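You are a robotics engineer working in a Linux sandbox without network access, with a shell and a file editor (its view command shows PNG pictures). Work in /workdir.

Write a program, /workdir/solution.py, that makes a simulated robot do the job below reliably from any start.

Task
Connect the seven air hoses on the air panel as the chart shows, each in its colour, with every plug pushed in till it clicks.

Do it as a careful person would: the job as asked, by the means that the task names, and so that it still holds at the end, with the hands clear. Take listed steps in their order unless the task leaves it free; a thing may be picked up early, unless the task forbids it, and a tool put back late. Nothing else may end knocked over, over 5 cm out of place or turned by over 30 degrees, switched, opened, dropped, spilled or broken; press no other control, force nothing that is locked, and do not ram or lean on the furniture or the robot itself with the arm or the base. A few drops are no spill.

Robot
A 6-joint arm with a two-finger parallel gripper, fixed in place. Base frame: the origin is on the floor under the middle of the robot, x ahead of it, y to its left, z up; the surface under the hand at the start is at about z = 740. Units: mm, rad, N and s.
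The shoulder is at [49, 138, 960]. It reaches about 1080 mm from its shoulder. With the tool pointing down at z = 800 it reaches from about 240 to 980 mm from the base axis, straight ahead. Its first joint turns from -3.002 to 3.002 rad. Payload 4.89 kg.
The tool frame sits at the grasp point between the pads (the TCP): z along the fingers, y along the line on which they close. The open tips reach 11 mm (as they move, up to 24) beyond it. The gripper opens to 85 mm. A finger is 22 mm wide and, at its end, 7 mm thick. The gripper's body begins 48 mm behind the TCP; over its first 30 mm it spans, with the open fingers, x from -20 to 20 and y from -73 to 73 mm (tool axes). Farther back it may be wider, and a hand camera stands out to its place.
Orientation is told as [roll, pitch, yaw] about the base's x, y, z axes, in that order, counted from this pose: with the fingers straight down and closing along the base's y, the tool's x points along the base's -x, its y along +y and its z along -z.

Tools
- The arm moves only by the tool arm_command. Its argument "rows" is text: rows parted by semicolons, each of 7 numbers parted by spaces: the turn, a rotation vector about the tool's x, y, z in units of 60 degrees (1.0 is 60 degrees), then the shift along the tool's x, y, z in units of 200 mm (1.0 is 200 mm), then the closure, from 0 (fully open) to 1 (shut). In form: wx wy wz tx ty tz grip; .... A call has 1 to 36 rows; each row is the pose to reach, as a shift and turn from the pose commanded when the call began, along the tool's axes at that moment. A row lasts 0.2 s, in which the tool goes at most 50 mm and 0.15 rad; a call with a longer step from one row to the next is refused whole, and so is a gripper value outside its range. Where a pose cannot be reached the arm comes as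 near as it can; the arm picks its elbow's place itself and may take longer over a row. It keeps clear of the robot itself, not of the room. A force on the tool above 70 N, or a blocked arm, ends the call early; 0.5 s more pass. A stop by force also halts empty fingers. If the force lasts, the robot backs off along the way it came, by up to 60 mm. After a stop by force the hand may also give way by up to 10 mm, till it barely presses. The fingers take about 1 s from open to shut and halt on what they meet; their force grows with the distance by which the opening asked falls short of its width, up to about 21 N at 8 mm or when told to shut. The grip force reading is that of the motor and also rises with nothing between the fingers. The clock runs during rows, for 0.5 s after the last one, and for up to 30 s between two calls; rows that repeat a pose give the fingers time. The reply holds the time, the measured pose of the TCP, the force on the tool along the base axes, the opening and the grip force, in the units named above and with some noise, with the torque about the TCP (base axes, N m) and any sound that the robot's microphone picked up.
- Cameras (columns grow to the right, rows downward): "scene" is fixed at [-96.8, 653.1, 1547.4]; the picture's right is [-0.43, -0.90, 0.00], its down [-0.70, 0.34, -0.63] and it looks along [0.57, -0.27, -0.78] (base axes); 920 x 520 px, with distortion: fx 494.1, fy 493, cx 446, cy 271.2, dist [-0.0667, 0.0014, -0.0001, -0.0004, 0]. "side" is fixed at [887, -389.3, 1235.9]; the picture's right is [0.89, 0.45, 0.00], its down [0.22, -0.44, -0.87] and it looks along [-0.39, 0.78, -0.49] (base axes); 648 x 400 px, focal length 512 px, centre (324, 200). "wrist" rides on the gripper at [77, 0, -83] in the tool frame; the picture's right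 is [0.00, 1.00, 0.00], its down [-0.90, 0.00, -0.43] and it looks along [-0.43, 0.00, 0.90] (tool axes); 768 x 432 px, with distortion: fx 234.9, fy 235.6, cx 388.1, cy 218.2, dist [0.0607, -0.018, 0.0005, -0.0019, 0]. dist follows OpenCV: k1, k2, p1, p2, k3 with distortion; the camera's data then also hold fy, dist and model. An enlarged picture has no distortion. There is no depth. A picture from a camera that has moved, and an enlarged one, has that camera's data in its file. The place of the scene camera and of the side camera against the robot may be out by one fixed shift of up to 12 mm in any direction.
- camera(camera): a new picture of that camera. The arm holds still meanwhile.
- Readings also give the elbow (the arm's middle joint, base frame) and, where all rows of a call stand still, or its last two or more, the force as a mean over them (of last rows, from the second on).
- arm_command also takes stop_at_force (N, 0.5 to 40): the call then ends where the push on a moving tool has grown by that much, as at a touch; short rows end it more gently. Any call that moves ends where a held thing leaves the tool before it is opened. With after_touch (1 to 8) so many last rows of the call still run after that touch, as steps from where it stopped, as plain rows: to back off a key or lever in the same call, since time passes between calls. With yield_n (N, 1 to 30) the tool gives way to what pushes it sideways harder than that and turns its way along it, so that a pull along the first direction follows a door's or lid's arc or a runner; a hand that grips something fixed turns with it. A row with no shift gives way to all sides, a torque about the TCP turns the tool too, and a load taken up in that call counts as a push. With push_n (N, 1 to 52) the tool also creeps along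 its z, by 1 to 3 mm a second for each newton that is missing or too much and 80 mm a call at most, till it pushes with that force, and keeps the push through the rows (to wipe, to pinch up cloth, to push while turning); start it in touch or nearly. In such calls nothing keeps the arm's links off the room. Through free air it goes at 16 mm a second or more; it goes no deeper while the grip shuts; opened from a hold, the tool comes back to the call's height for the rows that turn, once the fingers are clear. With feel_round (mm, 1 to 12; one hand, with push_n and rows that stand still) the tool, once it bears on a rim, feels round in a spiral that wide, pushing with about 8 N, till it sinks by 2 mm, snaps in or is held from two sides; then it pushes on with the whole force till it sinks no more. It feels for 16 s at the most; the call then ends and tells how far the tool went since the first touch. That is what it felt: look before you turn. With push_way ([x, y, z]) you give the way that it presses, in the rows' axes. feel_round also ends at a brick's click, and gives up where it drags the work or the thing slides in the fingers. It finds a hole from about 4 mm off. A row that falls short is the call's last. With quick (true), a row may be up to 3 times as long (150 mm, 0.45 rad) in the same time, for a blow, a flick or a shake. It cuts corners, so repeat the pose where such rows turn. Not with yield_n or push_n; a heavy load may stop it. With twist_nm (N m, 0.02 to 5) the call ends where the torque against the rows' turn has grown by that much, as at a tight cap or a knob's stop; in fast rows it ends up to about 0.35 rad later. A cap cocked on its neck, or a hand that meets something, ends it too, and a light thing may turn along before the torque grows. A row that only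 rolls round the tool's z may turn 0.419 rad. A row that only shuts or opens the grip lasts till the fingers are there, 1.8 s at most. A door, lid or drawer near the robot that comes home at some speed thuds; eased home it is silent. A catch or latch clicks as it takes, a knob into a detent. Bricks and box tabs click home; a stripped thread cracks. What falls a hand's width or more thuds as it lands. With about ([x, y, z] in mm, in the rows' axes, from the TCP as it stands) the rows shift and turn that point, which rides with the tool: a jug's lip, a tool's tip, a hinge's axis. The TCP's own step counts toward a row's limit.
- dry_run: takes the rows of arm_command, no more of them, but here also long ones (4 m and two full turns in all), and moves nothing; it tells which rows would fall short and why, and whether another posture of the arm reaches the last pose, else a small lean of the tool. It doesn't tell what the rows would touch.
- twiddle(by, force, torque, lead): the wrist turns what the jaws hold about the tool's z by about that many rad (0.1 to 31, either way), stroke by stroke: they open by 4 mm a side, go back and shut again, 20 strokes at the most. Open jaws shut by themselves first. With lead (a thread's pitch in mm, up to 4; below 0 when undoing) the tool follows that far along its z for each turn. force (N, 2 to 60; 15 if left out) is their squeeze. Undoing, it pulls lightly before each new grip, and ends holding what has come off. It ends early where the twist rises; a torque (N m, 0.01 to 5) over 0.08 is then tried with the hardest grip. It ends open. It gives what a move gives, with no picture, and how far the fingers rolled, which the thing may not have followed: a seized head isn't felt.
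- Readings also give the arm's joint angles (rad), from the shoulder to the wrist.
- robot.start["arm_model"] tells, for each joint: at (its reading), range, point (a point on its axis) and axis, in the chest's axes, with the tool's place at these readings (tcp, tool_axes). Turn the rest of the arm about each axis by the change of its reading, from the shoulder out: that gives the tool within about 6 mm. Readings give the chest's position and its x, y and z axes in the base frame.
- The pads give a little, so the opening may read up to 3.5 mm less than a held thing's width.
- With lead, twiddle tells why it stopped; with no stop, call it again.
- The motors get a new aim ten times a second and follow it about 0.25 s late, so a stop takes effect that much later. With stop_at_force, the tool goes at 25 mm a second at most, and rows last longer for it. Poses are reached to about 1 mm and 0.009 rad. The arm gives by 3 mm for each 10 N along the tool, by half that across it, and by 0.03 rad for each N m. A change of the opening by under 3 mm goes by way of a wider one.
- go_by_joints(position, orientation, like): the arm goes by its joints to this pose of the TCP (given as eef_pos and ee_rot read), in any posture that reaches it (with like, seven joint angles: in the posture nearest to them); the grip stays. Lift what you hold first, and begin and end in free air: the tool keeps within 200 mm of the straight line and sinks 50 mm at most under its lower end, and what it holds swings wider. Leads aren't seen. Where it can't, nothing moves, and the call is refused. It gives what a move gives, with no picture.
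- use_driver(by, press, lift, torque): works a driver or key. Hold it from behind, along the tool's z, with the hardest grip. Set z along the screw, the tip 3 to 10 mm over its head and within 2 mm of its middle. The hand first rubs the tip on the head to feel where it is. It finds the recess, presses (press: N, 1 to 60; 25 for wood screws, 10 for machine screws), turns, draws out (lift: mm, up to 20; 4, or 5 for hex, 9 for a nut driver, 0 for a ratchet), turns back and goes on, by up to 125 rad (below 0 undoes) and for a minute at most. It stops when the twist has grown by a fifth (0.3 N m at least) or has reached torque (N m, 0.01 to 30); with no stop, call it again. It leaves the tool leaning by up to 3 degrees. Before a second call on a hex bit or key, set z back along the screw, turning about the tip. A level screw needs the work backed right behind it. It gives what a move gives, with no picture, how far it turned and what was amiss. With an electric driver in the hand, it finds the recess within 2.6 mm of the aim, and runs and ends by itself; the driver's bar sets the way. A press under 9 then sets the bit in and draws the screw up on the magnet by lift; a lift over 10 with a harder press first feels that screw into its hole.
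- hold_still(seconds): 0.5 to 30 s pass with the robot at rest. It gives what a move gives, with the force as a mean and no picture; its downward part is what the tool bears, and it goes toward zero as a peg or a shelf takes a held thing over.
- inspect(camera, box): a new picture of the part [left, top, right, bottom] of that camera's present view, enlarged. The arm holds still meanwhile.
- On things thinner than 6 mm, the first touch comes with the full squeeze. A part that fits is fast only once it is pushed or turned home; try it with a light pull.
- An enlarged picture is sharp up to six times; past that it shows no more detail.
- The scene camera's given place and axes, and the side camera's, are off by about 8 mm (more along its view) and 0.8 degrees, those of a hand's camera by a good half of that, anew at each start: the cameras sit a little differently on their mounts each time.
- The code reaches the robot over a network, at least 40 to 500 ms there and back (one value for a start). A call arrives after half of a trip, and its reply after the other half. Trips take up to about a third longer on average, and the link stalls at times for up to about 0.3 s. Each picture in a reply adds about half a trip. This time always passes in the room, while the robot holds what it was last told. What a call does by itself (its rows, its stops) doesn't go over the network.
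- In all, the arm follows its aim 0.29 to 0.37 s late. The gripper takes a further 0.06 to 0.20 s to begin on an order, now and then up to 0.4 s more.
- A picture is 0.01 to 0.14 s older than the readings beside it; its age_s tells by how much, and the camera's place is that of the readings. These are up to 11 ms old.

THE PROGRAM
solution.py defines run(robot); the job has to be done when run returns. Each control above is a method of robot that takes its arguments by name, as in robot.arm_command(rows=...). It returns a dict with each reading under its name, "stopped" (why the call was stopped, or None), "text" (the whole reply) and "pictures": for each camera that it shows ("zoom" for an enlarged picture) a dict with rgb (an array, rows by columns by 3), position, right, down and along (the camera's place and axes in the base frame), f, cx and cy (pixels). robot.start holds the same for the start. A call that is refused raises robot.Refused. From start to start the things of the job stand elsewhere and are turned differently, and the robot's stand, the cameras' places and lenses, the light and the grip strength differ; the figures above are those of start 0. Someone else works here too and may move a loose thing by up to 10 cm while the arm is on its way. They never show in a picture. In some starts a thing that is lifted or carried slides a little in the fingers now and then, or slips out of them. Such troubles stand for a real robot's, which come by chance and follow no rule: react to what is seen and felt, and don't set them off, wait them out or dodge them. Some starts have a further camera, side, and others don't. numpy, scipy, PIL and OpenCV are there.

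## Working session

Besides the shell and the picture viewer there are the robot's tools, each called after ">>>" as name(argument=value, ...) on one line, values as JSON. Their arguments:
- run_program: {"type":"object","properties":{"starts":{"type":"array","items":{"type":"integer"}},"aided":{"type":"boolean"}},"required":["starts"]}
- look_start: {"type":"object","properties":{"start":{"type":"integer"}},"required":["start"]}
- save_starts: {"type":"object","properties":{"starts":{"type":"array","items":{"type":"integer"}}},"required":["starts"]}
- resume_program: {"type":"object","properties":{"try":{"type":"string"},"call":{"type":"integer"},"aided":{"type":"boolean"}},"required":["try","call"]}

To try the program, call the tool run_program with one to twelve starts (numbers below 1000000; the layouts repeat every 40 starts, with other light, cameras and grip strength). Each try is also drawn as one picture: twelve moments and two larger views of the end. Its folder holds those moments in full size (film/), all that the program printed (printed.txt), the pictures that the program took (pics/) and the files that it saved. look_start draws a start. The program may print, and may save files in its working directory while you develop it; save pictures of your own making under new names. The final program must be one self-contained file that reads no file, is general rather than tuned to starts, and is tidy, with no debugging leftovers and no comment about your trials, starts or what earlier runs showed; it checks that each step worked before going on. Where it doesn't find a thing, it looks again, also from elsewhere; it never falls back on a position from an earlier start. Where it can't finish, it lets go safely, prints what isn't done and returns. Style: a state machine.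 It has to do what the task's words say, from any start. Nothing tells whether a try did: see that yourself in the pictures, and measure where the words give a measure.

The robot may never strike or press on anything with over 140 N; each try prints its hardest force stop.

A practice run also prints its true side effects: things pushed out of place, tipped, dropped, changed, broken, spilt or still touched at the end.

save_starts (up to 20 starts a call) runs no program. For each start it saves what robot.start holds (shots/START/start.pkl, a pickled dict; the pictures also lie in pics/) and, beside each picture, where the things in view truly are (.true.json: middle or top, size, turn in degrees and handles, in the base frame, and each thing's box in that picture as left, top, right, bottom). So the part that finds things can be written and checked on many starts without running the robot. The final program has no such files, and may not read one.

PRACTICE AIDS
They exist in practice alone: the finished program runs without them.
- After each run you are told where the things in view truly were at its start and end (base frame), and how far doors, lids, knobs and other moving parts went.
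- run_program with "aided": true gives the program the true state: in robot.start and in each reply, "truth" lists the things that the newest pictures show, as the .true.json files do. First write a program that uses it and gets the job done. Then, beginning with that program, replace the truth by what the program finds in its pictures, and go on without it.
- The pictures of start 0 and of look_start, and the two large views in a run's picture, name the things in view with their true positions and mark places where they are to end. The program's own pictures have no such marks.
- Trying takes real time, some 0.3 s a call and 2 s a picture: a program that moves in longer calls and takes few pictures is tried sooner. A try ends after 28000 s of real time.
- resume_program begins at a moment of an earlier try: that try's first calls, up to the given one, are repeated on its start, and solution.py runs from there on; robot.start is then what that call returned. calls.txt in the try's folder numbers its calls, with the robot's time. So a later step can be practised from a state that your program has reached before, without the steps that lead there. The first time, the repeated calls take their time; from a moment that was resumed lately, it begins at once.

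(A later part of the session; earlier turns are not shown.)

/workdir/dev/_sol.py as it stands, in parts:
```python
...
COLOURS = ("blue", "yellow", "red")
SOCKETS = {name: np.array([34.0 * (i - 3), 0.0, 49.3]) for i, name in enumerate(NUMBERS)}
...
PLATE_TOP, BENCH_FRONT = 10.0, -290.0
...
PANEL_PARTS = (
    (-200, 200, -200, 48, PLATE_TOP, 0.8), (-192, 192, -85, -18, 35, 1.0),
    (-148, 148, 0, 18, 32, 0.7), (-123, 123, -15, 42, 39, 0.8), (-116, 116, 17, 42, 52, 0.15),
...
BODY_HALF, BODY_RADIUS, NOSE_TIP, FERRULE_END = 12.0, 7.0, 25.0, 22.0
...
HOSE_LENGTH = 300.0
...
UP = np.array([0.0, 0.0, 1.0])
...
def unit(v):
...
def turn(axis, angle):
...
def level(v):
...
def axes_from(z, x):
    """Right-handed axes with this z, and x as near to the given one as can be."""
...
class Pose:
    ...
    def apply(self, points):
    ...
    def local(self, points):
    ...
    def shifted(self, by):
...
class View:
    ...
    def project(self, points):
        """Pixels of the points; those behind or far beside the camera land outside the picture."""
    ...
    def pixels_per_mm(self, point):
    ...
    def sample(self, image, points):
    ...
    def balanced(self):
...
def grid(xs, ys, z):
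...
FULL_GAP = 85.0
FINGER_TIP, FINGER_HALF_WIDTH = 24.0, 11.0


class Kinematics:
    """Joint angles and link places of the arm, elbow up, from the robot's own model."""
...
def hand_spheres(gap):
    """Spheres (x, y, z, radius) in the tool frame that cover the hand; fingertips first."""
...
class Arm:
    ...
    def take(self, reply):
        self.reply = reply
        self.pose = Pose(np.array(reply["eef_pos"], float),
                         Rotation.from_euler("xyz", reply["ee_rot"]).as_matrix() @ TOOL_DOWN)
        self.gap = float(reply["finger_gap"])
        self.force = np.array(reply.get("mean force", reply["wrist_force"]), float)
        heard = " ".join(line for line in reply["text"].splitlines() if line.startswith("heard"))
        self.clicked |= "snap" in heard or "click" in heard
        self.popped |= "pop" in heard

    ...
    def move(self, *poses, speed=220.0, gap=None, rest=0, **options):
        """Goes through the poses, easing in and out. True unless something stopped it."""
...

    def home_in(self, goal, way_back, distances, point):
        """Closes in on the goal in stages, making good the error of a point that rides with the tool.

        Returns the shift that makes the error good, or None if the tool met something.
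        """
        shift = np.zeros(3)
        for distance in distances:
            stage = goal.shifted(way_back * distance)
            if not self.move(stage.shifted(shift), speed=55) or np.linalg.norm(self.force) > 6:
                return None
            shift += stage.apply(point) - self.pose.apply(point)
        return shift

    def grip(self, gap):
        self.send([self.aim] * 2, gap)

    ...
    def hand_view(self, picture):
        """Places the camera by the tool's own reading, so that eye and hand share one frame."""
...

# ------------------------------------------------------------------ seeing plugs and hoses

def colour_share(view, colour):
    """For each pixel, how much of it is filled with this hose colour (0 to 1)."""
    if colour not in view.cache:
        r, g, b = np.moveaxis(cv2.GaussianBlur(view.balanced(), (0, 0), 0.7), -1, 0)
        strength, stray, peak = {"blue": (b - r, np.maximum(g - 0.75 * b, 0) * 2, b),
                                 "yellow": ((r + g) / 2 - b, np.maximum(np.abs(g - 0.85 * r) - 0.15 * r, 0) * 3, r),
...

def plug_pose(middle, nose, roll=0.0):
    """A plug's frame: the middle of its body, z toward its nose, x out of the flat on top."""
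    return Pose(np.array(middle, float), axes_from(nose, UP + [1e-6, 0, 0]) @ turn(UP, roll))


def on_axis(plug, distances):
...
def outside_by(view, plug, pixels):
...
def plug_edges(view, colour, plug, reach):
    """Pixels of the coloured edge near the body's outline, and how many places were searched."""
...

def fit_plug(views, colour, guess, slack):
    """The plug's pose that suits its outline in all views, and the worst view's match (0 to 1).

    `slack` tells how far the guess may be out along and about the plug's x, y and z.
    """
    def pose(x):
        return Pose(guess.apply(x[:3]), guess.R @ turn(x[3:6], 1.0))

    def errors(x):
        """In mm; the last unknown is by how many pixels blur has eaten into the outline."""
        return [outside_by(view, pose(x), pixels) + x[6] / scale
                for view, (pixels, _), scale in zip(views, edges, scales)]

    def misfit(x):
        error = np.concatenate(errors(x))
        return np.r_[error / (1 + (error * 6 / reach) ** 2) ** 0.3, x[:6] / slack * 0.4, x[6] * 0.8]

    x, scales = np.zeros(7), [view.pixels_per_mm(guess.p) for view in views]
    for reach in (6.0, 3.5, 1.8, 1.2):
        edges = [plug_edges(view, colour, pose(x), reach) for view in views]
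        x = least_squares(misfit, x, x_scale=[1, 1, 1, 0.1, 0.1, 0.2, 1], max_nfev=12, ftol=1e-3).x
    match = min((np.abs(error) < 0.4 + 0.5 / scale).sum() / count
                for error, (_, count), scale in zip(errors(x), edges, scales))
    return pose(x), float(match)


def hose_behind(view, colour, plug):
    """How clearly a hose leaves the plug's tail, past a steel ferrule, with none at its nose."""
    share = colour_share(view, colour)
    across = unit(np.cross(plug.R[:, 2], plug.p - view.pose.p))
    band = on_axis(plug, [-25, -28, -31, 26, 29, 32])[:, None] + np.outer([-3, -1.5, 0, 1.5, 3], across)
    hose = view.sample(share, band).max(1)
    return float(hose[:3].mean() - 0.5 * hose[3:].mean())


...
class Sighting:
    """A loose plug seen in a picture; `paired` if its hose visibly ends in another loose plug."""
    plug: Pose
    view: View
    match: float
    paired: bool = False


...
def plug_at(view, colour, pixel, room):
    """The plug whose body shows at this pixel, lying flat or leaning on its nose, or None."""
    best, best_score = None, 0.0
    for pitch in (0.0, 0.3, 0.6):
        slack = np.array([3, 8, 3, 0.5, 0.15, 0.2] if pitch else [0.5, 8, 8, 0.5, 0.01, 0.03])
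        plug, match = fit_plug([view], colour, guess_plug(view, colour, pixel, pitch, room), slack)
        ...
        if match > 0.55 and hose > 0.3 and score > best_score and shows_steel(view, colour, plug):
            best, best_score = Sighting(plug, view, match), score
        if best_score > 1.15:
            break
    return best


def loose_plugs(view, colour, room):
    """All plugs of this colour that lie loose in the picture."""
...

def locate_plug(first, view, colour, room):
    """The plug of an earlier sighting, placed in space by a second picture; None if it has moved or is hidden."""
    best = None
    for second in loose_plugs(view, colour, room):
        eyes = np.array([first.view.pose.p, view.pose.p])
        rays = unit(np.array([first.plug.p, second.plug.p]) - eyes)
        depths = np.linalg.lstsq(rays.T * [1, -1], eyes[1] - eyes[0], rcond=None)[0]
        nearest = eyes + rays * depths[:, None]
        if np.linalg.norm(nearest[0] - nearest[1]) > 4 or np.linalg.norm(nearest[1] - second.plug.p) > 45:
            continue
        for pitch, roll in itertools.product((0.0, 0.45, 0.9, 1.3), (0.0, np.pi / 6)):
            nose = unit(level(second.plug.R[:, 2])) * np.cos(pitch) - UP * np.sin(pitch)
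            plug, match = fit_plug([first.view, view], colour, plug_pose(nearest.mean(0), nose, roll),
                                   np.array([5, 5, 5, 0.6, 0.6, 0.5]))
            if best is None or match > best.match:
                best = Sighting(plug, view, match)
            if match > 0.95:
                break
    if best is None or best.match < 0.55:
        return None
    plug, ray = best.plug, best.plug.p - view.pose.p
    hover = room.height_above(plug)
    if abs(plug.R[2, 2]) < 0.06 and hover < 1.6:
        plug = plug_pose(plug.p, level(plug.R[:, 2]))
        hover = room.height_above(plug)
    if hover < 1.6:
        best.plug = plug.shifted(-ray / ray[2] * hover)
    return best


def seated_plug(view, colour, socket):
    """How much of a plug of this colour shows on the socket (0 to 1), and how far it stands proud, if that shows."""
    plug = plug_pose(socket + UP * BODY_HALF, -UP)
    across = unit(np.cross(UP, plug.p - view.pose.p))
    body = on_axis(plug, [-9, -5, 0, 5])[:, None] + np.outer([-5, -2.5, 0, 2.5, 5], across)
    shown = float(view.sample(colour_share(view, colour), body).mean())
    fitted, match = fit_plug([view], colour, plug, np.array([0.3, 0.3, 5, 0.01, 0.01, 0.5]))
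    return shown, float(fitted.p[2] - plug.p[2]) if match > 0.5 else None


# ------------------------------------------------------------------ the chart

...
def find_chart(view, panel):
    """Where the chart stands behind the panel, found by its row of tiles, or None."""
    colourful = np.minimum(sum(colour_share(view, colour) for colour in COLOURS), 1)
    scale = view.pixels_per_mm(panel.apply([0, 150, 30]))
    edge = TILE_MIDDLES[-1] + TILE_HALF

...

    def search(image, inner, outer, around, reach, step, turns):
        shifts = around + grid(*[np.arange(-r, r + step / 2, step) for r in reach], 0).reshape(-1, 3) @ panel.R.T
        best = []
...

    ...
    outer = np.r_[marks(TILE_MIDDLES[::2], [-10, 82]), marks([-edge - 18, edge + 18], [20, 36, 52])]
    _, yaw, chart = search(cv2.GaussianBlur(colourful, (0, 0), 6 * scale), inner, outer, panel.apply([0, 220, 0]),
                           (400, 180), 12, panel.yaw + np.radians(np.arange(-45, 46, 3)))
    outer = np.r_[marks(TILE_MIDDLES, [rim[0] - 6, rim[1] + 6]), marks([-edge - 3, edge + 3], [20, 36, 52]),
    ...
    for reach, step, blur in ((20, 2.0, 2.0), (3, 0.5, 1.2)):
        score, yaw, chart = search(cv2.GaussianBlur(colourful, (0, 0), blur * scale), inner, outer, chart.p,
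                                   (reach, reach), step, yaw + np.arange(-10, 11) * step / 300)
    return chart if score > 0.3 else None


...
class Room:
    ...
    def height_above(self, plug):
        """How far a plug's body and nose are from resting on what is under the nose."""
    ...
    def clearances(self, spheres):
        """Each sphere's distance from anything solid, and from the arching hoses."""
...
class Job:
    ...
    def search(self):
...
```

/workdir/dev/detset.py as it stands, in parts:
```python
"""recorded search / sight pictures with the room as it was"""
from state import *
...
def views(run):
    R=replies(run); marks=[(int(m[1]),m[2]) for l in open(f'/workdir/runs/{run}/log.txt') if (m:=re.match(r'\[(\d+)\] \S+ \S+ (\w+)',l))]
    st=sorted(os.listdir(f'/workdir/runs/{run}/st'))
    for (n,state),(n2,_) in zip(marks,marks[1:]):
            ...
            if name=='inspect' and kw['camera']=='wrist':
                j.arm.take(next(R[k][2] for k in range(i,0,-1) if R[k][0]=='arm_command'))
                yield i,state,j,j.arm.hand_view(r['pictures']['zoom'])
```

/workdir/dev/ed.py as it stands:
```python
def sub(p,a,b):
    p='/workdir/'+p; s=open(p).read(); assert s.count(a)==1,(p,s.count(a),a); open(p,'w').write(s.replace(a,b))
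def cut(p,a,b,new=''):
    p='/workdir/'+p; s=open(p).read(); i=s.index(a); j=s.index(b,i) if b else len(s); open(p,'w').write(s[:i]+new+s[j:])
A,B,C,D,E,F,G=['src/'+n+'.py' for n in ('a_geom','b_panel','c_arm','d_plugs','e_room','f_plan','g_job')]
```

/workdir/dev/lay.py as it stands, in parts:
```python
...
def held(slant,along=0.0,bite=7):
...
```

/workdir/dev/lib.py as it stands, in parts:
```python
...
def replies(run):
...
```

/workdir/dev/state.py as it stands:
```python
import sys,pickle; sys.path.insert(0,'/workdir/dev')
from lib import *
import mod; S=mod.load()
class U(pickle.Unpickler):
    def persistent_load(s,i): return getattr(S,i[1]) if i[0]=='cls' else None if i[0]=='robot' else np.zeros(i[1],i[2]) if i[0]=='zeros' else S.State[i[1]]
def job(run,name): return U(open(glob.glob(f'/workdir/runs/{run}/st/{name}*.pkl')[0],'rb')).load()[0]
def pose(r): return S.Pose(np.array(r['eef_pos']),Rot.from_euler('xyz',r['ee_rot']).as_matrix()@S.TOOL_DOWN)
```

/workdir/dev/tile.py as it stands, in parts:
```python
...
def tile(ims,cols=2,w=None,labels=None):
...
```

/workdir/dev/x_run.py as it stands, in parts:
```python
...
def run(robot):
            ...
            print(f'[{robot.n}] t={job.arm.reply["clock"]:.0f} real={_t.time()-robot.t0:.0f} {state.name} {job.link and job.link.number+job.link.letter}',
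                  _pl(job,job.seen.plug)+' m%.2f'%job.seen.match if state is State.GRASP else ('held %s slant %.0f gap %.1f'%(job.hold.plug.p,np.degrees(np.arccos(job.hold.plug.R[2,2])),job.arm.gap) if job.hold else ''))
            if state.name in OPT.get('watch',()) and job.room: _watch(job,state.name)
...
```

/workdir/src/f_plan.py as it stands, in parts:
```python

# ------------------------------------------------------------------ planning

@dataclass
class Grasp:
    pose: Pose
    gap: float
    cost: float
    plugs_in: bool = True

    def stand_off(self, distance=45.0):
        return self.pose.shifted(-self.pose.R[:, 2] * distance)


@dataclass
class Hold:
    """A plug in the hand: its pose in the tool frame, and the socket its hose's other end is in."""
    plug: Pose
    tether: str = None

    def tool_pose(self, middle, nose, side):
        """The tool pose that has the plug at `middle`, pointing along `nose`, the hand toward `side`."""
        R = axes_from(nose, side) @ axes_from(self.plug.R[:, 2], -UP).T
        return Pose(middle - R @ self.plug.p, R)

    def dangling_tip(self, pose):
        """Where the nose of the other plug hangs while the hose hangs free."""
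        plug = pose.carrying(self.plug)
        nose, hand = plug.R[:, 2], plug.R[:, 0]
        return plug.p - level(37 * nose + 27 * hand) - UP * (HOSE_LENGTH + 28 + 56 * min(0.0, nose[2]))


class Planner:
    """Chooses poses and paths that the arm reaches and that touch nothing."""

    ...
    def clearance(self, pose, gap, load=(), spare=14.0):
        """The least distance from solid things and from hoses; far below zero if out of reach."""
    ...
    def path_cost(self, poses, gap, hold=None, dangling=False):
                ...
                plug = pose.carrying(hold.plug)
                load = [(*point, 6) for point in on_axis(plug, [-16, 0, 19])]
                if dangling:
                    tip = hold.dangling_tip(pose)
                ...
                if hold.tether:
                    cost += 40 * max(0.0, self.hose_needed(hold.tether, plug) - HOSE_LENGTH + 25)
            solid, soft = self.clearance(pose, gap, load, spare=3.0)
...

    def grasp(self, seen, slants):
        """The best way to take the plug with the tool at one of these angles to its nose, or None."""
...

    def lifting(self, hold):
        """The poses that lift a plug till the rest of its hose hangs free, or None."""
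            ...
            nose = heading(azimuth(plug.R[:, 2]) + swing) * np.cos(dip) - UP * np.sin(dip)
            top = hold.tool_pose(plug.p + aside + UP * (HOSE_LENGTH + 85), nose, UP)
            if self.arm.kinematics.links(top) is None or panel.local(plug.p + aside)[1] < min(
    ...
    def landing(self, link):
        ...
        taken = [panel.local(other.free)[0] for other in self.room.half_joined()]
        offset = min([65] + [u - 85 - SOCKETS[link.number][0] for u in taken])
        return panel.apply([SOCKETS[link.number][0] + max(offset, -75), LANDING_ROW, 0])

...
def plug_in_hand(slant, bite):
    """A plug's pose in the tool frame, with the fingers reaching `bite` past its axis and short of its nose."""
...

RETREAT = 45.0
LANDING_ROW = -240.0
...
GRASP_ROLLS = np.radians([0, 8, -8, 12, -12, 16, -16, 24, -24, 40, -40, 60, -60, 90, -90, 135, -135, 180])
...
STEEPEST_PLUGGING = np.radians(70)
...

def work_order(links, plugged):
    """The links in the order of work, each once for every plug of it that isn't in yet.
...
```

View /workdir/view/a.jpg

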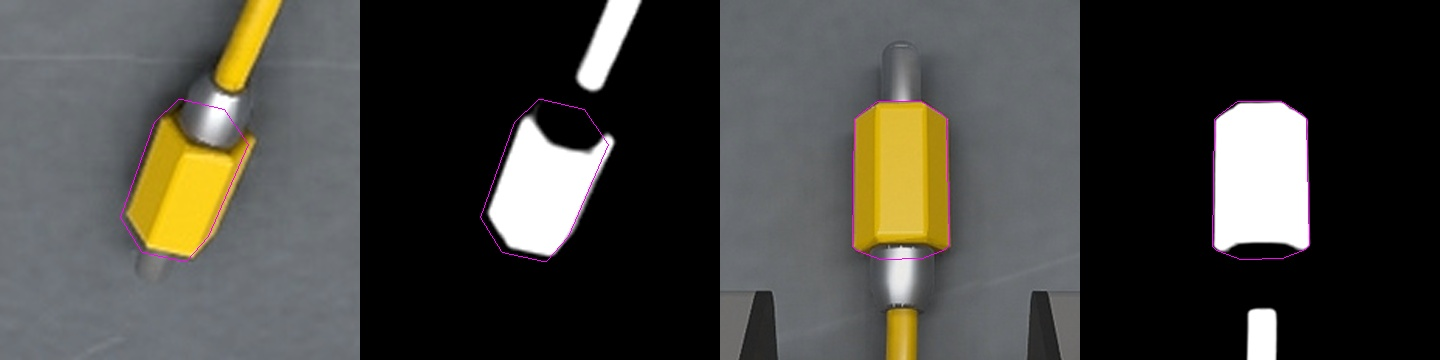

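```bash
cd /workdir && cat > /tmp/g.py <<'EOF'
from detset import *
np.set_printoptions(suppress=True,precision=1,linewidth=170)
for d in sorted(glob.glob('/workdir/runs/021*')+glob.glob('/workdir/runs/019*')):
    run=d.split('/')[-1]; R=replies(run); prev=None; st=sorted(os.listdir(d+'/st')); j=None
    lines=open(d+'/log.txt').read().splitlines()
    for k,(name,kw,r) in enumerate(R):
        if name!='arm_command': continue
        g=float(kw['rows'].split()[-1])
        if g==1 and prev and prev[0]<1 and prev[1][2]>8:
            j=job(run,[f for f in st if int(f[:3])<=k][-1][:-4]); P=j.room.panel
            i=max(i for i,l in enumerate(lines) if l.startswith('[') and 'GRASP' in l and int(l[1:l.index(']')])<=k)
            print(run,k,lines[i].split('GRASP')[1],lines[i+1],'| next:',next(l for l in lines[i+1:] if l.startswith('['))[20:])
            for q in range(k-3,k+1):
                rr=R[q][2]; p=pose(rr); gap=rr['finger_gap']; h=S.hand_spheres(round(gap)); sol,_=j.room.clearances(np.c_[p.apply(h[:,:3]),h[:,3]])
                print('   ',q,P.local(p.apply([0,0,24])),'z',P.R.T@p.R[:,2],'gap %.1f'%gap,'F',np.array(rr['wrist_force'])@P.R,'T',np.array(rr['torque'])@P.R*10,'clear %.1f'%sol.min(),h[sol.argmin()])
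        prev=(g,r.get('mean force',r['wrist_force']))
EOF
dev/py /tmp/g.py
```

```text
019_start49 51  7G (198.2 -222.3 16.3) yaw -91 pitch 15 m0.98    located ('(199.4 -215.9 10.5) yaw -90 pitch 14', 1.0) | next: ARRY 7G held [ 3.  -0.  26.3] slant 61 gap 14.1
    48 [ 199.7 -210.9   19.1] z [ 0.  -0.3 -1. ] gap 32.1 F [ 0.  -0.8 -0.4] T [ 0.1 -0.2 -0.3] clear 6.8 [-11.   23.   23.3   0. ]
    49 [ 199.5 -212.9   11.5] z [ 0.  -0.3 -1. ] gap 32.1 F [-0.2  0.1  1.9] T [0.1 0.6 0.3] clear 1.7 [-8.  19.5 19.8  3.5]
    50 [ 199.5 -212.9   11.1] z [-0.  -0.3 -1. ] gap 32.1 F [-0.9  0.2 13.8] T [ 0.9  2.8 -0.3] clear 1.5 [-8.  19.5 19.8  3.5]
    51 [ 196.9 -212.4   12. ] z [-0.  -0.3 -1. ] gap 14.1 F [-9.  -0.2 18.3] T [0.8 3.7 0.5] clear 1.5 [-8.  10.5 20.4  3.5]
019_start49 310  3A (13.4 -219.5 13.0) yaw -92 pitch 15 m1.00    located ('(13.3 -217.0 10.2) yaw -92 pitch 17', 0.98) | next:  CARRY 3A held [ 2.92 -0.   26.05] slant 61 gap 15.6
    307 [  13.7 -211.9   18.8] z [-0.  -0.2 -1. ] gap 32.0 F [-0.5  0.5 -0.7] T [0.1 0.1 0. ] clear 7.1 [-11.   23.   23.3   0. ]
    308 [  13.7 -213.7   11. ] z [-0.  -0.2 -1. ] gap 32.0 F [-0.4  0.1  4.3] T [0.4 0.9 0.4] clear 2.0 [-8.  19.5 19.8  3.5]
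    309 [  14.  -213.7   10.6] z [-0.  -0.2 -1. ] gap 32.8 F [-2.8 -0.4 17.9] T [1.3 3.8 0.2] clear 1.9 [-8.  20.  19.7  3.5]
    310 [  11.1 -213.7   11.6] z [-0.  -0.2 -1. ] gap 15.6 F [-9.  -2.1 19.2] T [0.7 4.2 0.9] clear 2.4 [-8.  11.5 20.4  3.5]
019_start56 302  3A (-18.0 -222.7 12.9) yaw -104 pitch 27 m0.93    located ('(-18.3 -219.1 5.7) yaw -102 pitch 19', 0.9) | next:  CARRY 3A held [ 1.99 -0.   29.73] slant 61 gap 15.7
    299 [ -16.8 -215.2   16.1] z [-0.  -0.2 -1. ] gap 31.9 F [-0.9  1.3 -0.6] T [-0.1  0.4  0.1] clear 4.8 [-11.   23.   23.3   0. ]
    300 [ -17.9 -217.2   10.4] z [-0.  -0.2 -1. ] gap 32.6 F [0.9 0.5 3.6] T [0.3 0.6 0. ] clear 1.5 [-11.   23.5  23.2   0. ]
    301 [ -18.3 -217.1    9.8] z [-0.  -0.2 -1. ] gap 33.5 F [-4.1 -5.7 21.3] T [0.6 5.2 1.1] clear 1.2 [-11.   24.   23.2   0. ]
    302 [ -21.5 -215.4   11. ] z [-0.1 -0.2 -1. ] gap 15.7 F [-12.5   0.8  23.4] T [2.2 5.  1.4] clear 1.6 [-11.   15.   23.9   0. ]
019_start69 413  1D (-74.3 -222.7 13.2) yaw -105 pitch 13 m0.91    located ('(-74.2 -219.8 10.1) yaw -106 pitch 15', 0.89) | next:  CARRY 1D held [ 3.07 -0.   26.26] slant 62 gap 16.3
    410 [ -72.4 -215.7   19.4] z [-0.1 -0.2 -1. ] gap 23.6 F [ 0.6  0.4 -0.1] T [ 0.1 -0.2  0. ] clear 7.1 [-11.   19.   23.7   0. ]
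    411 [ -73.  -216.    11.9] z [-0.1 -0.2 -1. ] gap 23.6 F [ 0.5 -0.4  5.7] T [ 0.3  0.1 -0.3] clear 0.4 [-11.   19.   23.7   0. ]
    412 [ -74.  -216.2   11.3] z [-0.1 -0.2 -1. ] gap 24.8 F [-1.6  1.8 19.9] T [ 2.1  2.  -0.9] clear 0.4 [-11.   19.5  23.7   0. ]
    413 [ -76.3 -215.6   11.6] z [-0.1 -0.2 -1. ] gap 16.3 F [-5.8  3.7 18.6] T [ 2.1  2.9 -0.3] clear 1.1 [-11.   15.   23.9   0. ]
021_start63 439  1D (-152.5 -217.2 12.1) yaw -130 pitch 13 m0.95    located ('(-151.6 -216.0 10.3) yaw -130 pitch 15', 0.96) | next:  CARRY 1D held [ 0.79  0.   27.02] slant 61 gap 15.9
    436 [-147.6 -213.2   24.9] z [-0.3 -0.1 -1. ] gap 32.0 F [ 0.3 -0.   0.2] T [ 0.1  0.2 -0.1] clear 8.1 [-5.  22.5 10.3  6.5]
    437 [-149.8 -215.    17.5] z [-0.2 -0.1 -1. ] gap 32.5 F [-0.9  1.9  4.2] T [-0.2 -0.5  0.4] clear 7.7 [-11.   16.   23.3   0. ]
    438 [-150.  -215.4   12. ] z [-0.2 -0.1 -1. ] gap 32.5 F [ 0.6 -1.4 10.4] T [-1.3 -1.9 -0.3] clear 2.2 [-11.   16.   23.3   0. ]
    439 [-150.1 -215.3   13. ] z [-0.3 -0.1 -1. ] gap 15.9 F [-0.3 -1.4 11.8] T [-0.6 -0.9  0.2] clear 2.4 [-11.    8.   23.9   0. ]
021_start77 27  7G (-281.1 -102.7 7.0) yaw -5 pitch 0 m1.00    located ('(-281.1 -103.2 7.0) yaw -5 pitch -0', 0.91) | next: RRY 7G held [-3.1   0.   26.03] slant 45 gap 15.6
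    24 [-288.9 -103.4   18. ] z [ 0.7 -0.1 -0.7] gap 23.7 F [-0.4  0.8 -0.2] T [-0.1  0.1 -0.4] clear 10.5 [-11.   19.   23.7   0. ]
    25 [-284.3 -102.4   12.7] z [ 0.7 -0.1 -0.7] gap 23.7 F [-1.7 -0.4  3.1] T [ 0.4 -0.3  0.1] clear 5.1 [-11.   19.   23.7   0. ]
    26 [-281.8 -102.3   12.3] z [ 0.7 -0.  -0.7] gap 23.7 F [-4.8 -0.7 12.7] T [ 2.5 -0.4  1.2] clear 4.5 [-11.   19.   23.7   0. ]
    27 [-280.3 -103.1   10.6] z [ 0.7 -0.1 -0.7] gap 15.6 F [-2.8  0.7  8.5] T [ 0.3 -0.4 -0.1] clear 2.8 [-11.   15.   23.9   0. ]
021_start77 417  4B (88.2 -220.2 12.8) yaw -96 pitch 13 m0.98    located ('(88.2 -217.5 8.3) yaw -96 pitch 7', 0.97) | next:  CARRY 4B held [ 1.35 -0.   29.66] slant 61 gap 16.9
    414 [  87.  -213.4   18.8] z [-0.  -0.4 -0.9] gap 31.7 F [ 0.1 -0.1 -0.4] T [0.  0.1 0.4] clear 5.4 [-11.   23.   23.3   0. ]
    415 [  88.2 -214.6   12.6] z [-0.  -0.4 -0.9] gap 31.9 F [ 0.6 -1.1  5.1] T [-0.8  1.6 -0.1] clear 1.5 [-8.  19.5 19.8  3.5]
    416 [  89.5 -215.    12.1] z [-0.1 -0.4 -0.9] gap 33.6 F [-5.6 -2.5 20.8] T [0.4 5.7 0.5] clear 1.6 [-8.  20.5 19.7  3.5]
    417 [  85.2 -213.9   13.2] z [-0.1 -0.4 -0.9] gap 16.9 F [ 0.2 -0.4  1. ] T [-0.1  0.1 -0.3] clear 2.0 [-8.  12.  20.4  3.5]
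```

```bash
cd /workdir && cat > /tmp/e.py <<'EOF'
from detset import *
np.set_printoptions(suppress=True,precision=1,linewidth=170)
out=None
for run in ('021_start43','021_start45','021_start68','021_start77','021_start63'):
    R=replies(run); st=sorted(os.listdir(f'/workdir/runs/{run}/st')); j=job(run,st[0][:-4]); P=j.room.panel
    for i in range(1,4):
        if R[i][0]=='camera':
            j.arm.take(R[i-1][2]); v=j.arm.hand_view(R[i][2]['pictures']['wrist']); break
    res=[]
    g=v.balanced().mean(-1).astype(np.float32)
    for name,line,d in (('front',[(u,-200) for u in range(-170,171,10)],(0,-1)),('left',[(-200,x) for x in range(-185,-100,5)],(-1,0)),('right',[(200,x) for x in range(-185,-100,5)],(1,0)),('back',[(u,48) for u in list(range(-190,-150,5))+list(range(150,190,5))],(0,1))):
        s=np.arange(-8,12,0.25); pts=np.array([[(u+d[0]*k,x+d[1]*k,10) for k in s] for u,x in line]); prof=np.median(v.sample(g,P.apply(pts)),0)
        dd=np.clip(-np.diff(prof),0,None)**3; res.append('%s %+.1f'%(name,(dd*(s[1:]-0.125)).sum()/dd.sum()))
    print(run,P.local(v.pose.p),*res)
    if out is None:
        for i,state,jj,vv in views(run):
            if state=='SIGHT' and jj.tether:
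                img=vv.sample(vv.rgb,P.apply(S.grid(np.arange(60,260,0.25),np.arange(-110,-260,-0.25),10)))[:,:,::-1].copy()
                cv2.rectangle(img,(-10,-10),(560,360),(255,0,255),1); out=img; break
cv2.imwrite('view/a.jpg',out)
EOF
dev/py /tmp/e.py
```

```text
021_start43 [  -7.6 -171.6  467.2] front +2.7 left -0.8 right -0.1 back -1.8
021_start45 [ -21.1 -153.3  474.2] front +3.2 left -1.9 right +0.1 back -2.3
021_start68 [   2.6 -155.7  467.3] front +2.9 left -0.9 right -0.4 back -2.1
021_start77 [  -5.3 -149.6  460.3] front +3.0 left -1.2 right +0.4 back -0.8
021_start63 [  13.  -136.9  462.5] front +2.7 left -1.3 right -0.0 back -2.2
```

View /workdir/view/a.jpg

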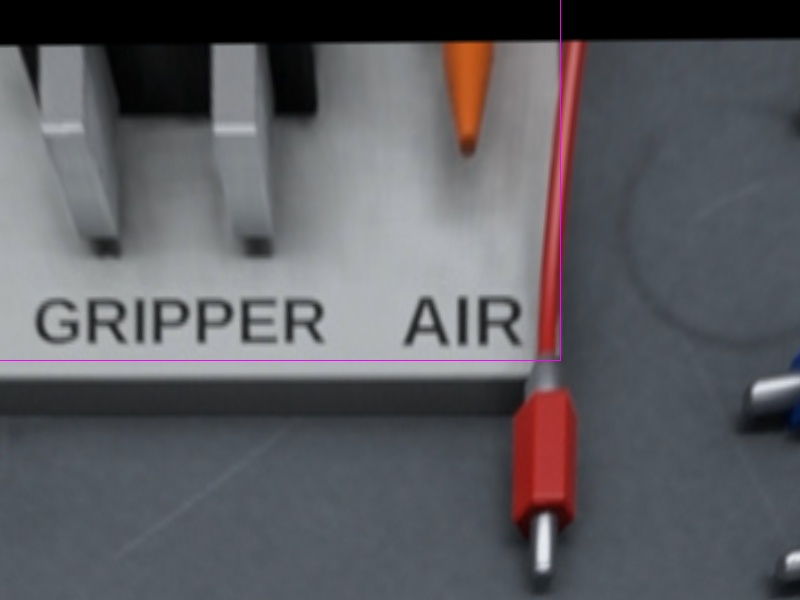

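```bash
cd /workdir && dev/py - <<'EOF'
from ed import *
sub(A,"(-200, 200, -200, 48, PLATE_TOP, 0.8)","(-200, 200, -204, 48, PLATE_TOP, 0.8)")
EOF
cat > /tmp/e.py <<'EOF'
from detset import *
from tile import tile
run='021_start45'; R=replies(run); st=sorted(os.listdir(f'/workdir/runs/{run}/st')); j=job(run,st[0][:-4]); P=j.room.panel; ims=[]
for i in range(3,15):
    if R[i][0]=='inspect':
        j.arm.take(R[i-1][2]); v=j.arm.hand_view(R[i][2]['pictures']['zoom']); im=cv2.resize(v.rgb[:,:,::-1],None,fx=2,fy=2,interpolation=cv2.INTER_CUBIC)
        for u0,u1,v0,v1,t,_ in S.PANEL_PARTS:
            c=[(u0,v0),(u1,v0),(u1,v1),(u0,v1),(u0,v0)]
            pts=np.concatenate([np.linspace((*a,t),(*b,t),8) for a,b in zip(c,c[1:])])
            cv2.polylines(im,[(v.project(P.apply(pts))*2+.5).astype(np.int32)],False,(255,0,255),1)
        ims.append(im)
cv2.imwrite('view/a.jpg',tile([ims[0],ims[1]],1,1400),[1,88])
EOF
dev/py /tmp/e.py
```

```text
(no output)
```

View /workdir/view/a.jpg

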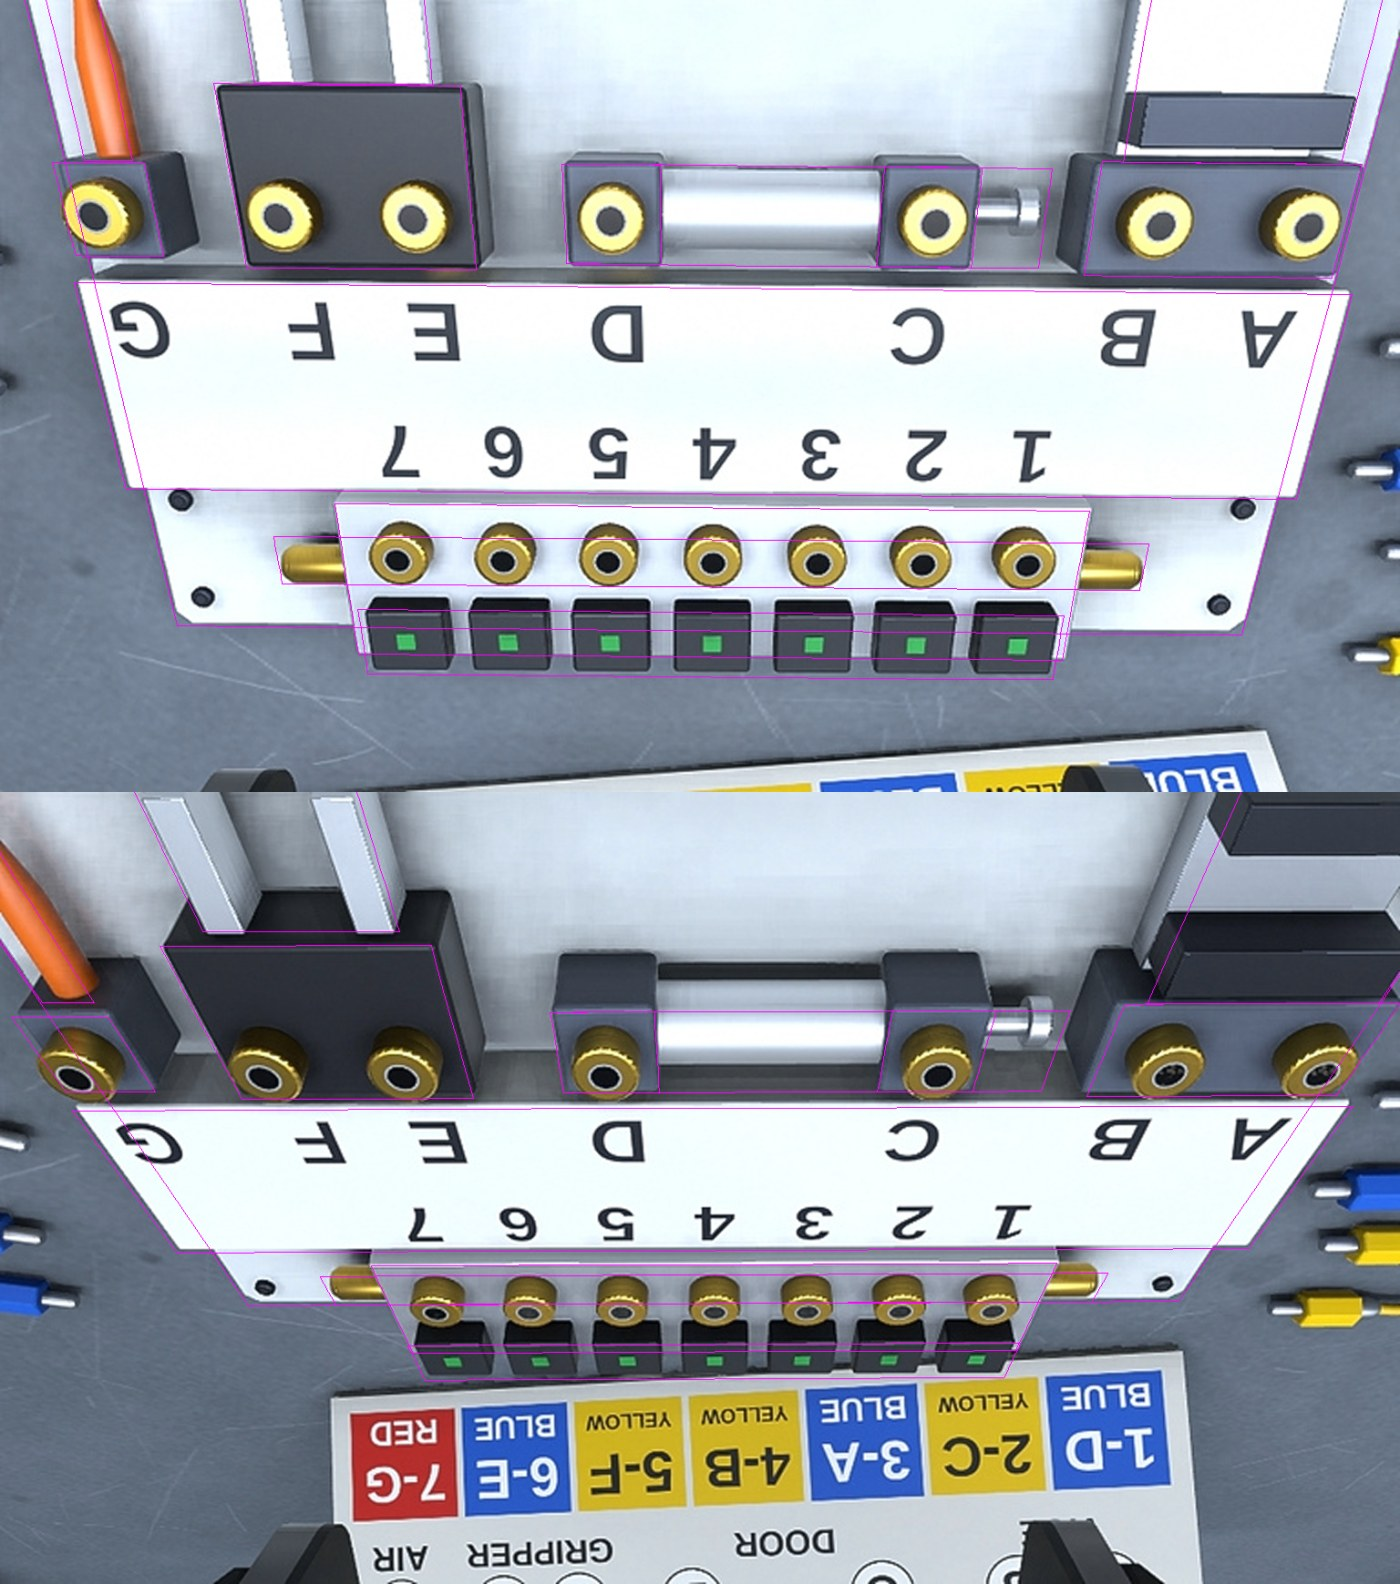

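```bash
cd /workdir && cp -r src /tmp/src_G3 && dev/py - <<'EOF'
from ed import *
# ---- arm
cut(C,"    def home_in(","    def grip(",'''    def home_in(self, goal):
        """Closes in on the goal along the fingers, making good the error of their tips stage by stage.

        Where they meet something they stop and ease off. Returns how far short of the goal they are.
        """
        shift, tips, ahead = np.zeros(3), UP * FINGER_TIP, goal.R[:, 2]
        for distance, speed in ((12, 55), (4, 55), (0, 20)):
            stage = goal.shifted(-ahead * distance)
            if not self.move(stage.shifted(shift), speed=speed):
                return np.inf
            if np.linalg.norm(self.force) > 3.5:
                self.move(self.aim.shifted(self.force * GIVE), speed=20)
                break
            shift += stage.apply(tips) - self.pose.apply(tips)
        return (goal.apply(tips) - self.pose.apply(tips)) @ ahead

''')
sub(C,"FINGER_TIP, FINGER_HALF_WIDTH = 24.0, 11.0\n","FINGER_TIP, FINGER_HALF_WIDTH = 24.0, 11.0\n# By how many mm the arm gives way to each newton.\nGIVE = 0.27\n")
# ---- plugs
sub(D,'''def plug_pose(middle''','''def colourful(view):
    """For each pixel, how much of it is filled with any hose colour (0 to 1)."""
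    if "any" not in view.cache:
        view.cache["any"] = np.minimum(sum(colour_share(view, colour) for colour in COLOURS), 1)
    return view.cache["any"]


def plug_pose(middle''')
cut(D,"def fit_plug(","def hose_behind(",'''def fit_plug(views, colour, guess, slack):
    """The plug's pose that suits its outline in all views, and the worst view's match (0 to 1).

    `slack` tells how far the guess may be out along and about the plug's x, y and z. Further unknowns are
    by how many pixels blur has eaten into the outline and by how many mm each view but the last is out.
    """
    def pose(x):
        return Pose(guess.apply(x[:3]), guess.R @ turn(x[3:6], 1.0))

    def as_seen(x):
        plug, shifts = pose(x), np.r_[x[7:], 0, 0].reshape(-1, 2)
        return [plug.shifted(view.pose.R[:, :2] @ shift) for view, shift in zip(views, shifts)]

    def errors(x):
        return [outside_by(view, plug, pixels) + x[6] / scale
                for view, plug, (pixels, _), scale in zip(views, as_seen(x), edges, scales)]

    def misfit(x):
        error = np.concatenate(errors(x))
        return np.r_[error / (1 + (error * 6 / reach) ** 2) ** 0.3, x[:6] / slack * 0.4, x[6] * 0.8, x[7:] * 1.2]

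    x, scales = np.zeros(5 + 2 * len(views)), [view.pixels_per_mm(guess.p) for view in views]
    steps = np.r_[1, 1, 1, 0.1, 0.1, 0.2, np.ones(len(x) - 6)]
    for reach in (6.0, 3.5, 1.8, 1.2):
        edges = [plug_edges(view, colour, plug, reach) for view, plug in zip(views, as_seen(x))]
        x = least_squares(misfit, x, x_scale=steps, max_nfev=12, ftol=1e-3).x
    match = min((np.abs(error) < 0.4 + 0.5 / scale).sum() / count
                for error, (_, count), scale in zip(errors(x), edges, scales))
    return pose(x), float(match) * (np.linalg.norm(x[7:]) < 2.5)


''')
sub(D,'''    """A loose plug seen in a picture; `paired` if its hose visibly ends in another loose plug."""
    plug: Pose
    view: View
''','''    """A loose plug and the pictures that show it; `paired` if its hose visibly ends in another loose plug."""
    plug: Pose
    views: list
''')
sub(D,"Sighting(plug, view, match), score","Sighting(plug, [view], match), score")
cut(D,"def locate_plug(","# ------------------------------------------------------------------ the chart",'''def locate_plug(first, view, colour, room):
    """The plug of a first sighting, placed in space by a second picture; None if it has moved or is hidden."""
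    views, best = [*first.views, view], None
    eyes = np.array([first.views[0].pose.p, view.pose.p])
    for second in loose_plugs(view, colour, room):
        rays = unit(np.array([first.plug.p, second.plug.p]) - eyes)
        depths = np.linalg.lstsq(rays.T * [1, -1], eyes[1] - eyes[0], rcond=None)[0]
        nearest = eyes + rays * depths[:, None]
        if np.linalg.norm(nearest[0] - nearest[1]) > 4 or np.linalg.norm(nearest[1] - second.plug.p) > 45:
            continue
        for pitch, roll in itertools.product((0.0, 0.45, 0.9, 1.3), (0.0, np.pi / 6)):
            nose = unit(level(first.plug.R[:, 2] + second.plug.R[:, 2])) * np.cos(pitch) - UP * np.sin(pitch)
            plug, match = fit_plug(views, colour, plug_pose(nearest.mean(0), nose, roll), PLUG_SLACK)
            if best is None or match > best.match:
                best = Sighting(plug, views, match)
            if match > 0.9:
                break
    return best if best and best.match > 0.55 else None


def confirm_plug(seen, view, colour, room):
    """The sighting made sharper by a close picture; None if the plug has moved or is hidden."""
    views = [*seen.views, view]
    plug, match = fit_plug(views, colour, seen.plug, PLUG_SLACK)
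    if match < 0.5:
        return None
    if abs(plug.R[2, 2]) < 0.06 and room.height_above(plug) < 1.6:
        plug = plug_pose(plug.p, level(plug.R[:, 2]))
    hover, ray = room.height_above(plug), plug.p - view.pose.p
    return Sighting(plug.shifted(-ray / min(ray[2], -80.0) * hover) if hover < 1.6 else plug, views, match)


def trace_hose(seen, colour):
    """Points along the hose from the plug's tail on, TRACE_STEP apart, as far as all views show it."""
    shares = [cv2.GaussianBlur(colour_share(view, colour), (0, 0), 1.5 * view.pixels_per_mm(seen.plug.p))
              for view in seen.views]

    def shown(points):
        return np.array([view.sample(share, points) for view, share in zip(seen.views, shares)])

    bends = grid(*[np.linspace(-0.6, 0.6, 9)] * 2, 0).reshape(-1, 3)[:, :2]
    paths, scores = on_axis(seen.plug, [TRACE_STEP - TRACE_START, -TRACE_START])[None], np.zeros(1)
    for _ in range(18):
        ahead = unit(paths[:, -1] - paths[:, -2])
        aside = unit(np.cross(ahead, UP + [1e-6, 0, 0]))
        turns = bends @ np.stack([aside, np.cross(ahead, aside)], 1)
        ends = (paths[:, -1:] + TRACE_STEP * unit(ahead[:, None] + turns)).reshape(-1, 3)
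        scores = (scores[:, None] - 1.5 * (bends ** 2).sum(1)).ravel() + shown(ends).mean(0)
        keep = np.argsort(-scores)[:100]
        paths, scores = np.concatenate([paths[keep // len(bends)], ends[keep, None]], 1), scores[keep]
    points = paths[0, 1:]
    lost = np.convolve(shown(points).min(0) < 0.4, [1, 1], "valid") > 1
    return points[:np.argmax(np.r_[lost, True]) + (not lost.any())]


def seated_plug(view, colour, socket):
    """How much of a plug of this colour shows on the socket (0 to 1)."""
    plug = plug_pose(socket + UP * BODY_HALF, -UP)
    across = unit(np.cross(UP, plug.p - view.pose.p))
    body = on_axis(plug, [-9, -5, 0, 5])[:, None] + np.outer([-5, -2.5, 0, 2.5, 5], across)
    return float(view.sample(colour_share(view, colour), body).mean())


''')
sub(D,"# ------------------------------------------------------------------ seeing plugs and hoses\n","""# ------------------------------------------------------------------ seeing plugs and hoses

PLUG_SLACK = np.array([5, 5, 5, 0.6, 0.6, 0.5])
# A hose is traced in steps of this length, from this far behind its plug's middle.
TRACE_STEP, TRACE_START = 6.0, 26.0

""")
sub(D,"    colourful = np.minimum(sum(colour_share(view, colour) for colour in COLOURS), 1)\n    scale = view.pixels_per_mm(panel","    scale = view.pixels_per_mm(panel")
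sub(D,"""    _, yaw, chart = search(cv2.GaussianBlur(colourful, (0, 0), 6 * scale), inner, outer, panel.apply([0, 220, 0]),
                           (400, 180), 12, panel.yaw + np.radians(np.arange(-45, 46, 3)))""","""    _, yaw, chart = search(6, inner, outer, panel.apply([0, 220, 0]), (400, 180), 12,
                           panel.yaw + np.radians(np.arange(-45, 46, 3)))""")
sub(D,"""        score, yaw, chart = search(cv2.GaussianBlur(colourful, (0, 0), blur * scale), inner, outer, chart.p,
                                   (reach, reach), step, yaw + np.arange(-10, 11) * step / 300)""","""        score, yaw, chart = search(blur, inner, outer, chart.p, (reach, reach), step,
                                   yaw + np.arange(-10, 11) * step / 300)""")
sub(D,"""    def search(image, inner, outer, around, reach, step, turns):
""","""    def search(blur, inner, outer, around, reach, step, turns):
        image = cv2.GaussianBlur(colourful(view), (0, 0), blur * scale)
""")
# ---- planner
cut(F,"@dataclass\nclass Grasp","    def stand_off",'''@dataclass
class Grasp:
    """A way to take a plug, or its hose `overhang` behind it; `plug` is the pose of the piece gripped.

    `bite` is how far the fingers reach past its axis, `crowding` the share of their tips that meet other things.
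    """
    plug: Pose
    pose: Pose
    gap: float
    bite: float
    cost: float
    crowding: float = 0.0
    overhang: float = 0.0
    plugs_in: bool = False

''')
cut(F,'    """A plug in the hand','    def tool_pose','''    """A plug in the hand: its pose in the tool frame, and the socket its hose's other end is in.

    With an `overhang` the hand has the hose that far behind the plug, and the pose is that of the piece held.
    """
    plug: Pose
    tether: str = None
    overhang: float = 0.0

    @property
    def length(self):
        """How much hose there is between the hand and the other plug."""
        return HOSE_LENGTH - self.overhang

    def felt_in(self, gap):
        """Whether the fingers' opening is that of what they should hold."""
        return EMPTY_GAP < gap < 12.5 if self.overhang else 11.5 < gap < 18

''')
sub(F,"UP * (HOSE_LENGTH + 28 + 56","UP * (self.length + 28 + 56")
sub(F,"""                load = [(*point, 6) for point in on_axis(plug, [-16, 0, 19])]
""","""                drooping = plug.p + (plug.R[:, 2] - UP) * 0.7 * hold.overhang
                load = [(*point, 6) for point in (*on_axis(plug, [-16, 19]), drooping)]
""")
sub(F,"plug) - HOSE_LENGTH + 25)","plug) - hold.length + 25)")
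cut(F,"    def grasp(self, seen, slants)","    def lifting(",'''    def grasp(self, plug, views, slants, gaps=PLUG_GAPS):
        """The best way to take the plug with the tool at one of these angles to its nose, or None."""
        nose, options, best = plug.R[:, 2], [], None
        for (slant, extra), roll, side in itertools.product(slants.items(), GRASP_ROLLS, (1, -1)):
            top = turn(nose, roll) @ axes_from(nose, UP + [1e-6, 0, 0])[:, 0]
            slant = side * np.radians(slant)
            R = axes_from(nose, top) @ plug_in_hand(slant, 0).R.T
            if R[2, 2] < -0.4 and (side > 0 or slant < -STEEPEST_PLUGGING):
                options.append((extra + 25 * abs(R[2, 1]) + abs(roll) + (side < 0), len(options), slant, R))
        for base, _, slant, R in sorted(options):
            if best is not None and base >= best.cost:
                break
            for gap, narrow in gaps.items():
                if grasp := self.deepest_grasp(plug, slant, R, gap):
                    grasp.crowding = crowding(grasp, views)
                    grasp.cost += base + narrow + 30 * grasp.crowding
                    if best is None or grasp.cost < best.cost:
                        best = grasp
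        return best

    def deepest_grasp(self, plug, slant, R, gap):
        """Slides the fingers down over the plug as far as there is room."""
        for bite in np.arange(10, 3.9 if abs(slant) < STEEPEST_PLUGGING else 0.9, -0.5):
            grasp = Grasp(plug, Pose(plug.p - R @ plug_in_hand(slant, bite).p, R), gap, bite, 0.4 * (10 - bite))
            solid, soft = self.clearance(grasp.pose, gap, spare=14.0 if gap > 22 else 8.0)
            if solid < -bite:
                return None
            if solid >= (1.3 if gap in PLUG_GAPS else 0.0):
                away, away_soft = self.clearance(grasp.stand_off(), gap, spare=6.0)
                grasp.cost += 0.15 * max(0.0, 20 - min(soft, away_soft)) + max(0.0, -min(soft, away_soft))
                return grasp if away > 4 else None
        return None

    def hose_grasp(self, seen, colour):
        """The best way to take the hose a little behind its plug, or None."""
        points, options = trace_hose(seen, colour), []
        for k in range(2, len(points) - 1, 2):
            piece = plug_pose(points[k], points[k - 1] - points[k + 1])
            if grasp := self.grasp(piece, seen.views, HOSE_SLANTS, HOSE_GAPS):
                grasp.overhang = TRACE_START + k * TRACE_STEP
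                options.append(grasp)
        return min(options, key=lambda grasp: grasp.cost + grasp.overhang / 15, default=None)

''')
sub(F,"UP * (HOSE_LENGTH + 85), nose","UP * (hold.length + 85), nose")
sub(F,"""        offset = min([65] + [u - 85 - SOCKETS[link.number][0] for u in taken])
        return panel.apply([SOCKETS[link.number][0] + max(offset, -75), LANDING_ROW, 0])""","""        own = SOCKETS[link.number][0]
        return panel.apply([max(own - 75, min(own + 65, 130, *(u - 85 for u in taken))), LANDING_ROW, 0])""")
s=open('/workdir/'+F).read()
i=s.index("RETREAT = 45.0"); j=s.index("def work_order")
consts=s[i:j].rstrip()+'''
HOSE_SLANTS = {90: 0.0, 70: 1.0, 110: 1.0, 130: 2.5}
# Openings of the fingers, each with what speaks against it; below EMPTY_GAP they hold nothing.
PLUG_GAPS, HOSE_GAPS, EMPTY_GAP = {32: 0.0, 24: 2.0, 21: 5.0}, {18: 0.0, 12: 2.0}, 0.8
'''
s=s[:i]+'''def crowding(grasp, views):
    """The share of the fingertips' area that would come down on something that is coloured in all views."""
    across = np.r_[-7:0:2, 1:8:2]
    across = across + np.sign(across) * grasp.gap / 2
    way = grasp.pose.apply([grid(np.arange(-10, 11, 5), across, FINGER_TIP - back) for back in (0, 3, 6, 10, 15)])
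    filled = np.min([view.sample(colourful(view), way) for view in views], axis=0)
    return float((filled.max(0) if len(views) > 1 else filled[0]).mean())


'''+s[j:]
s=s.replace("# ------------------------------------------------------------------ planning\n","# ------------------------------------------------------------------ planning\n\n"+consts+"\n")
open('/workdir/'+F,'w').write(s)
EOF
sed -n 1,30p src/f_plan.py
```

```text
# ------------------------------------------------------------------ planning

RETREAT = 45.0
LANDING_ROW = -240.0
# The hand's way while it lays a hose out: the shares that are left of the distance, the height and the tilt.
LAYING_PATH = [(1, 1.15, 1), (1, 1, 1), (0.72, 0.9, 1), (0.5, 0.65, 0.9), (0.33, 0.33, 0.6), (0.2, 0.08, 0.25),
               (0.1, 0.02, 0), (0, 0, 0)]
GRASP_ROLLS = np.radians([0, 8, -8, 12, -12, 16, -16, 24, -24, 40, -40, 60, -60, 90, -90, 135, -135, 180])
# Angles between the tool and the plug's nose, in degrees, each with what speaks against it.
NUMBER_SLANTS = {45: 0.0, 40: 1.0, 49: 1.5, 34: 3.0}
LETTER_SLANTS = {61: 0.0, 55: 0.7, 48: 1.5, 40: 3.0}
STEEPEST_PLUGGING = np.radians(70)
MOVING_SLANTS = {90: 0.0, 75: 0.5, 105: 0.5, 120: 1.5, 135: 2.5}
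HOSE_SLANTS = {90: 0.0, 70: 1.0, 110: 1.0, 130: 2.5}
# Openings of the fingers, each with what speaks against it; below EMPTY_GAP they hold nothing.
PLUG_GAPS, HOSE_GAPS, EMPTY_GAP = {32: 0.0, 24: 2.0, 21: 5.0}, {18: 0.0, 12: 2.0}, 0.8


@dataclass
class Grasp:
    """A way to take a plug, or its hose `overhang` behind it; `plug` is the pose of the piece gripped.

    `bite` is how far the fingers reach past its axis, `crowding` the share of their tips that meet other things.
    """
    plug: Pose
    pose: Pose
    gap: float
    bite: float
```

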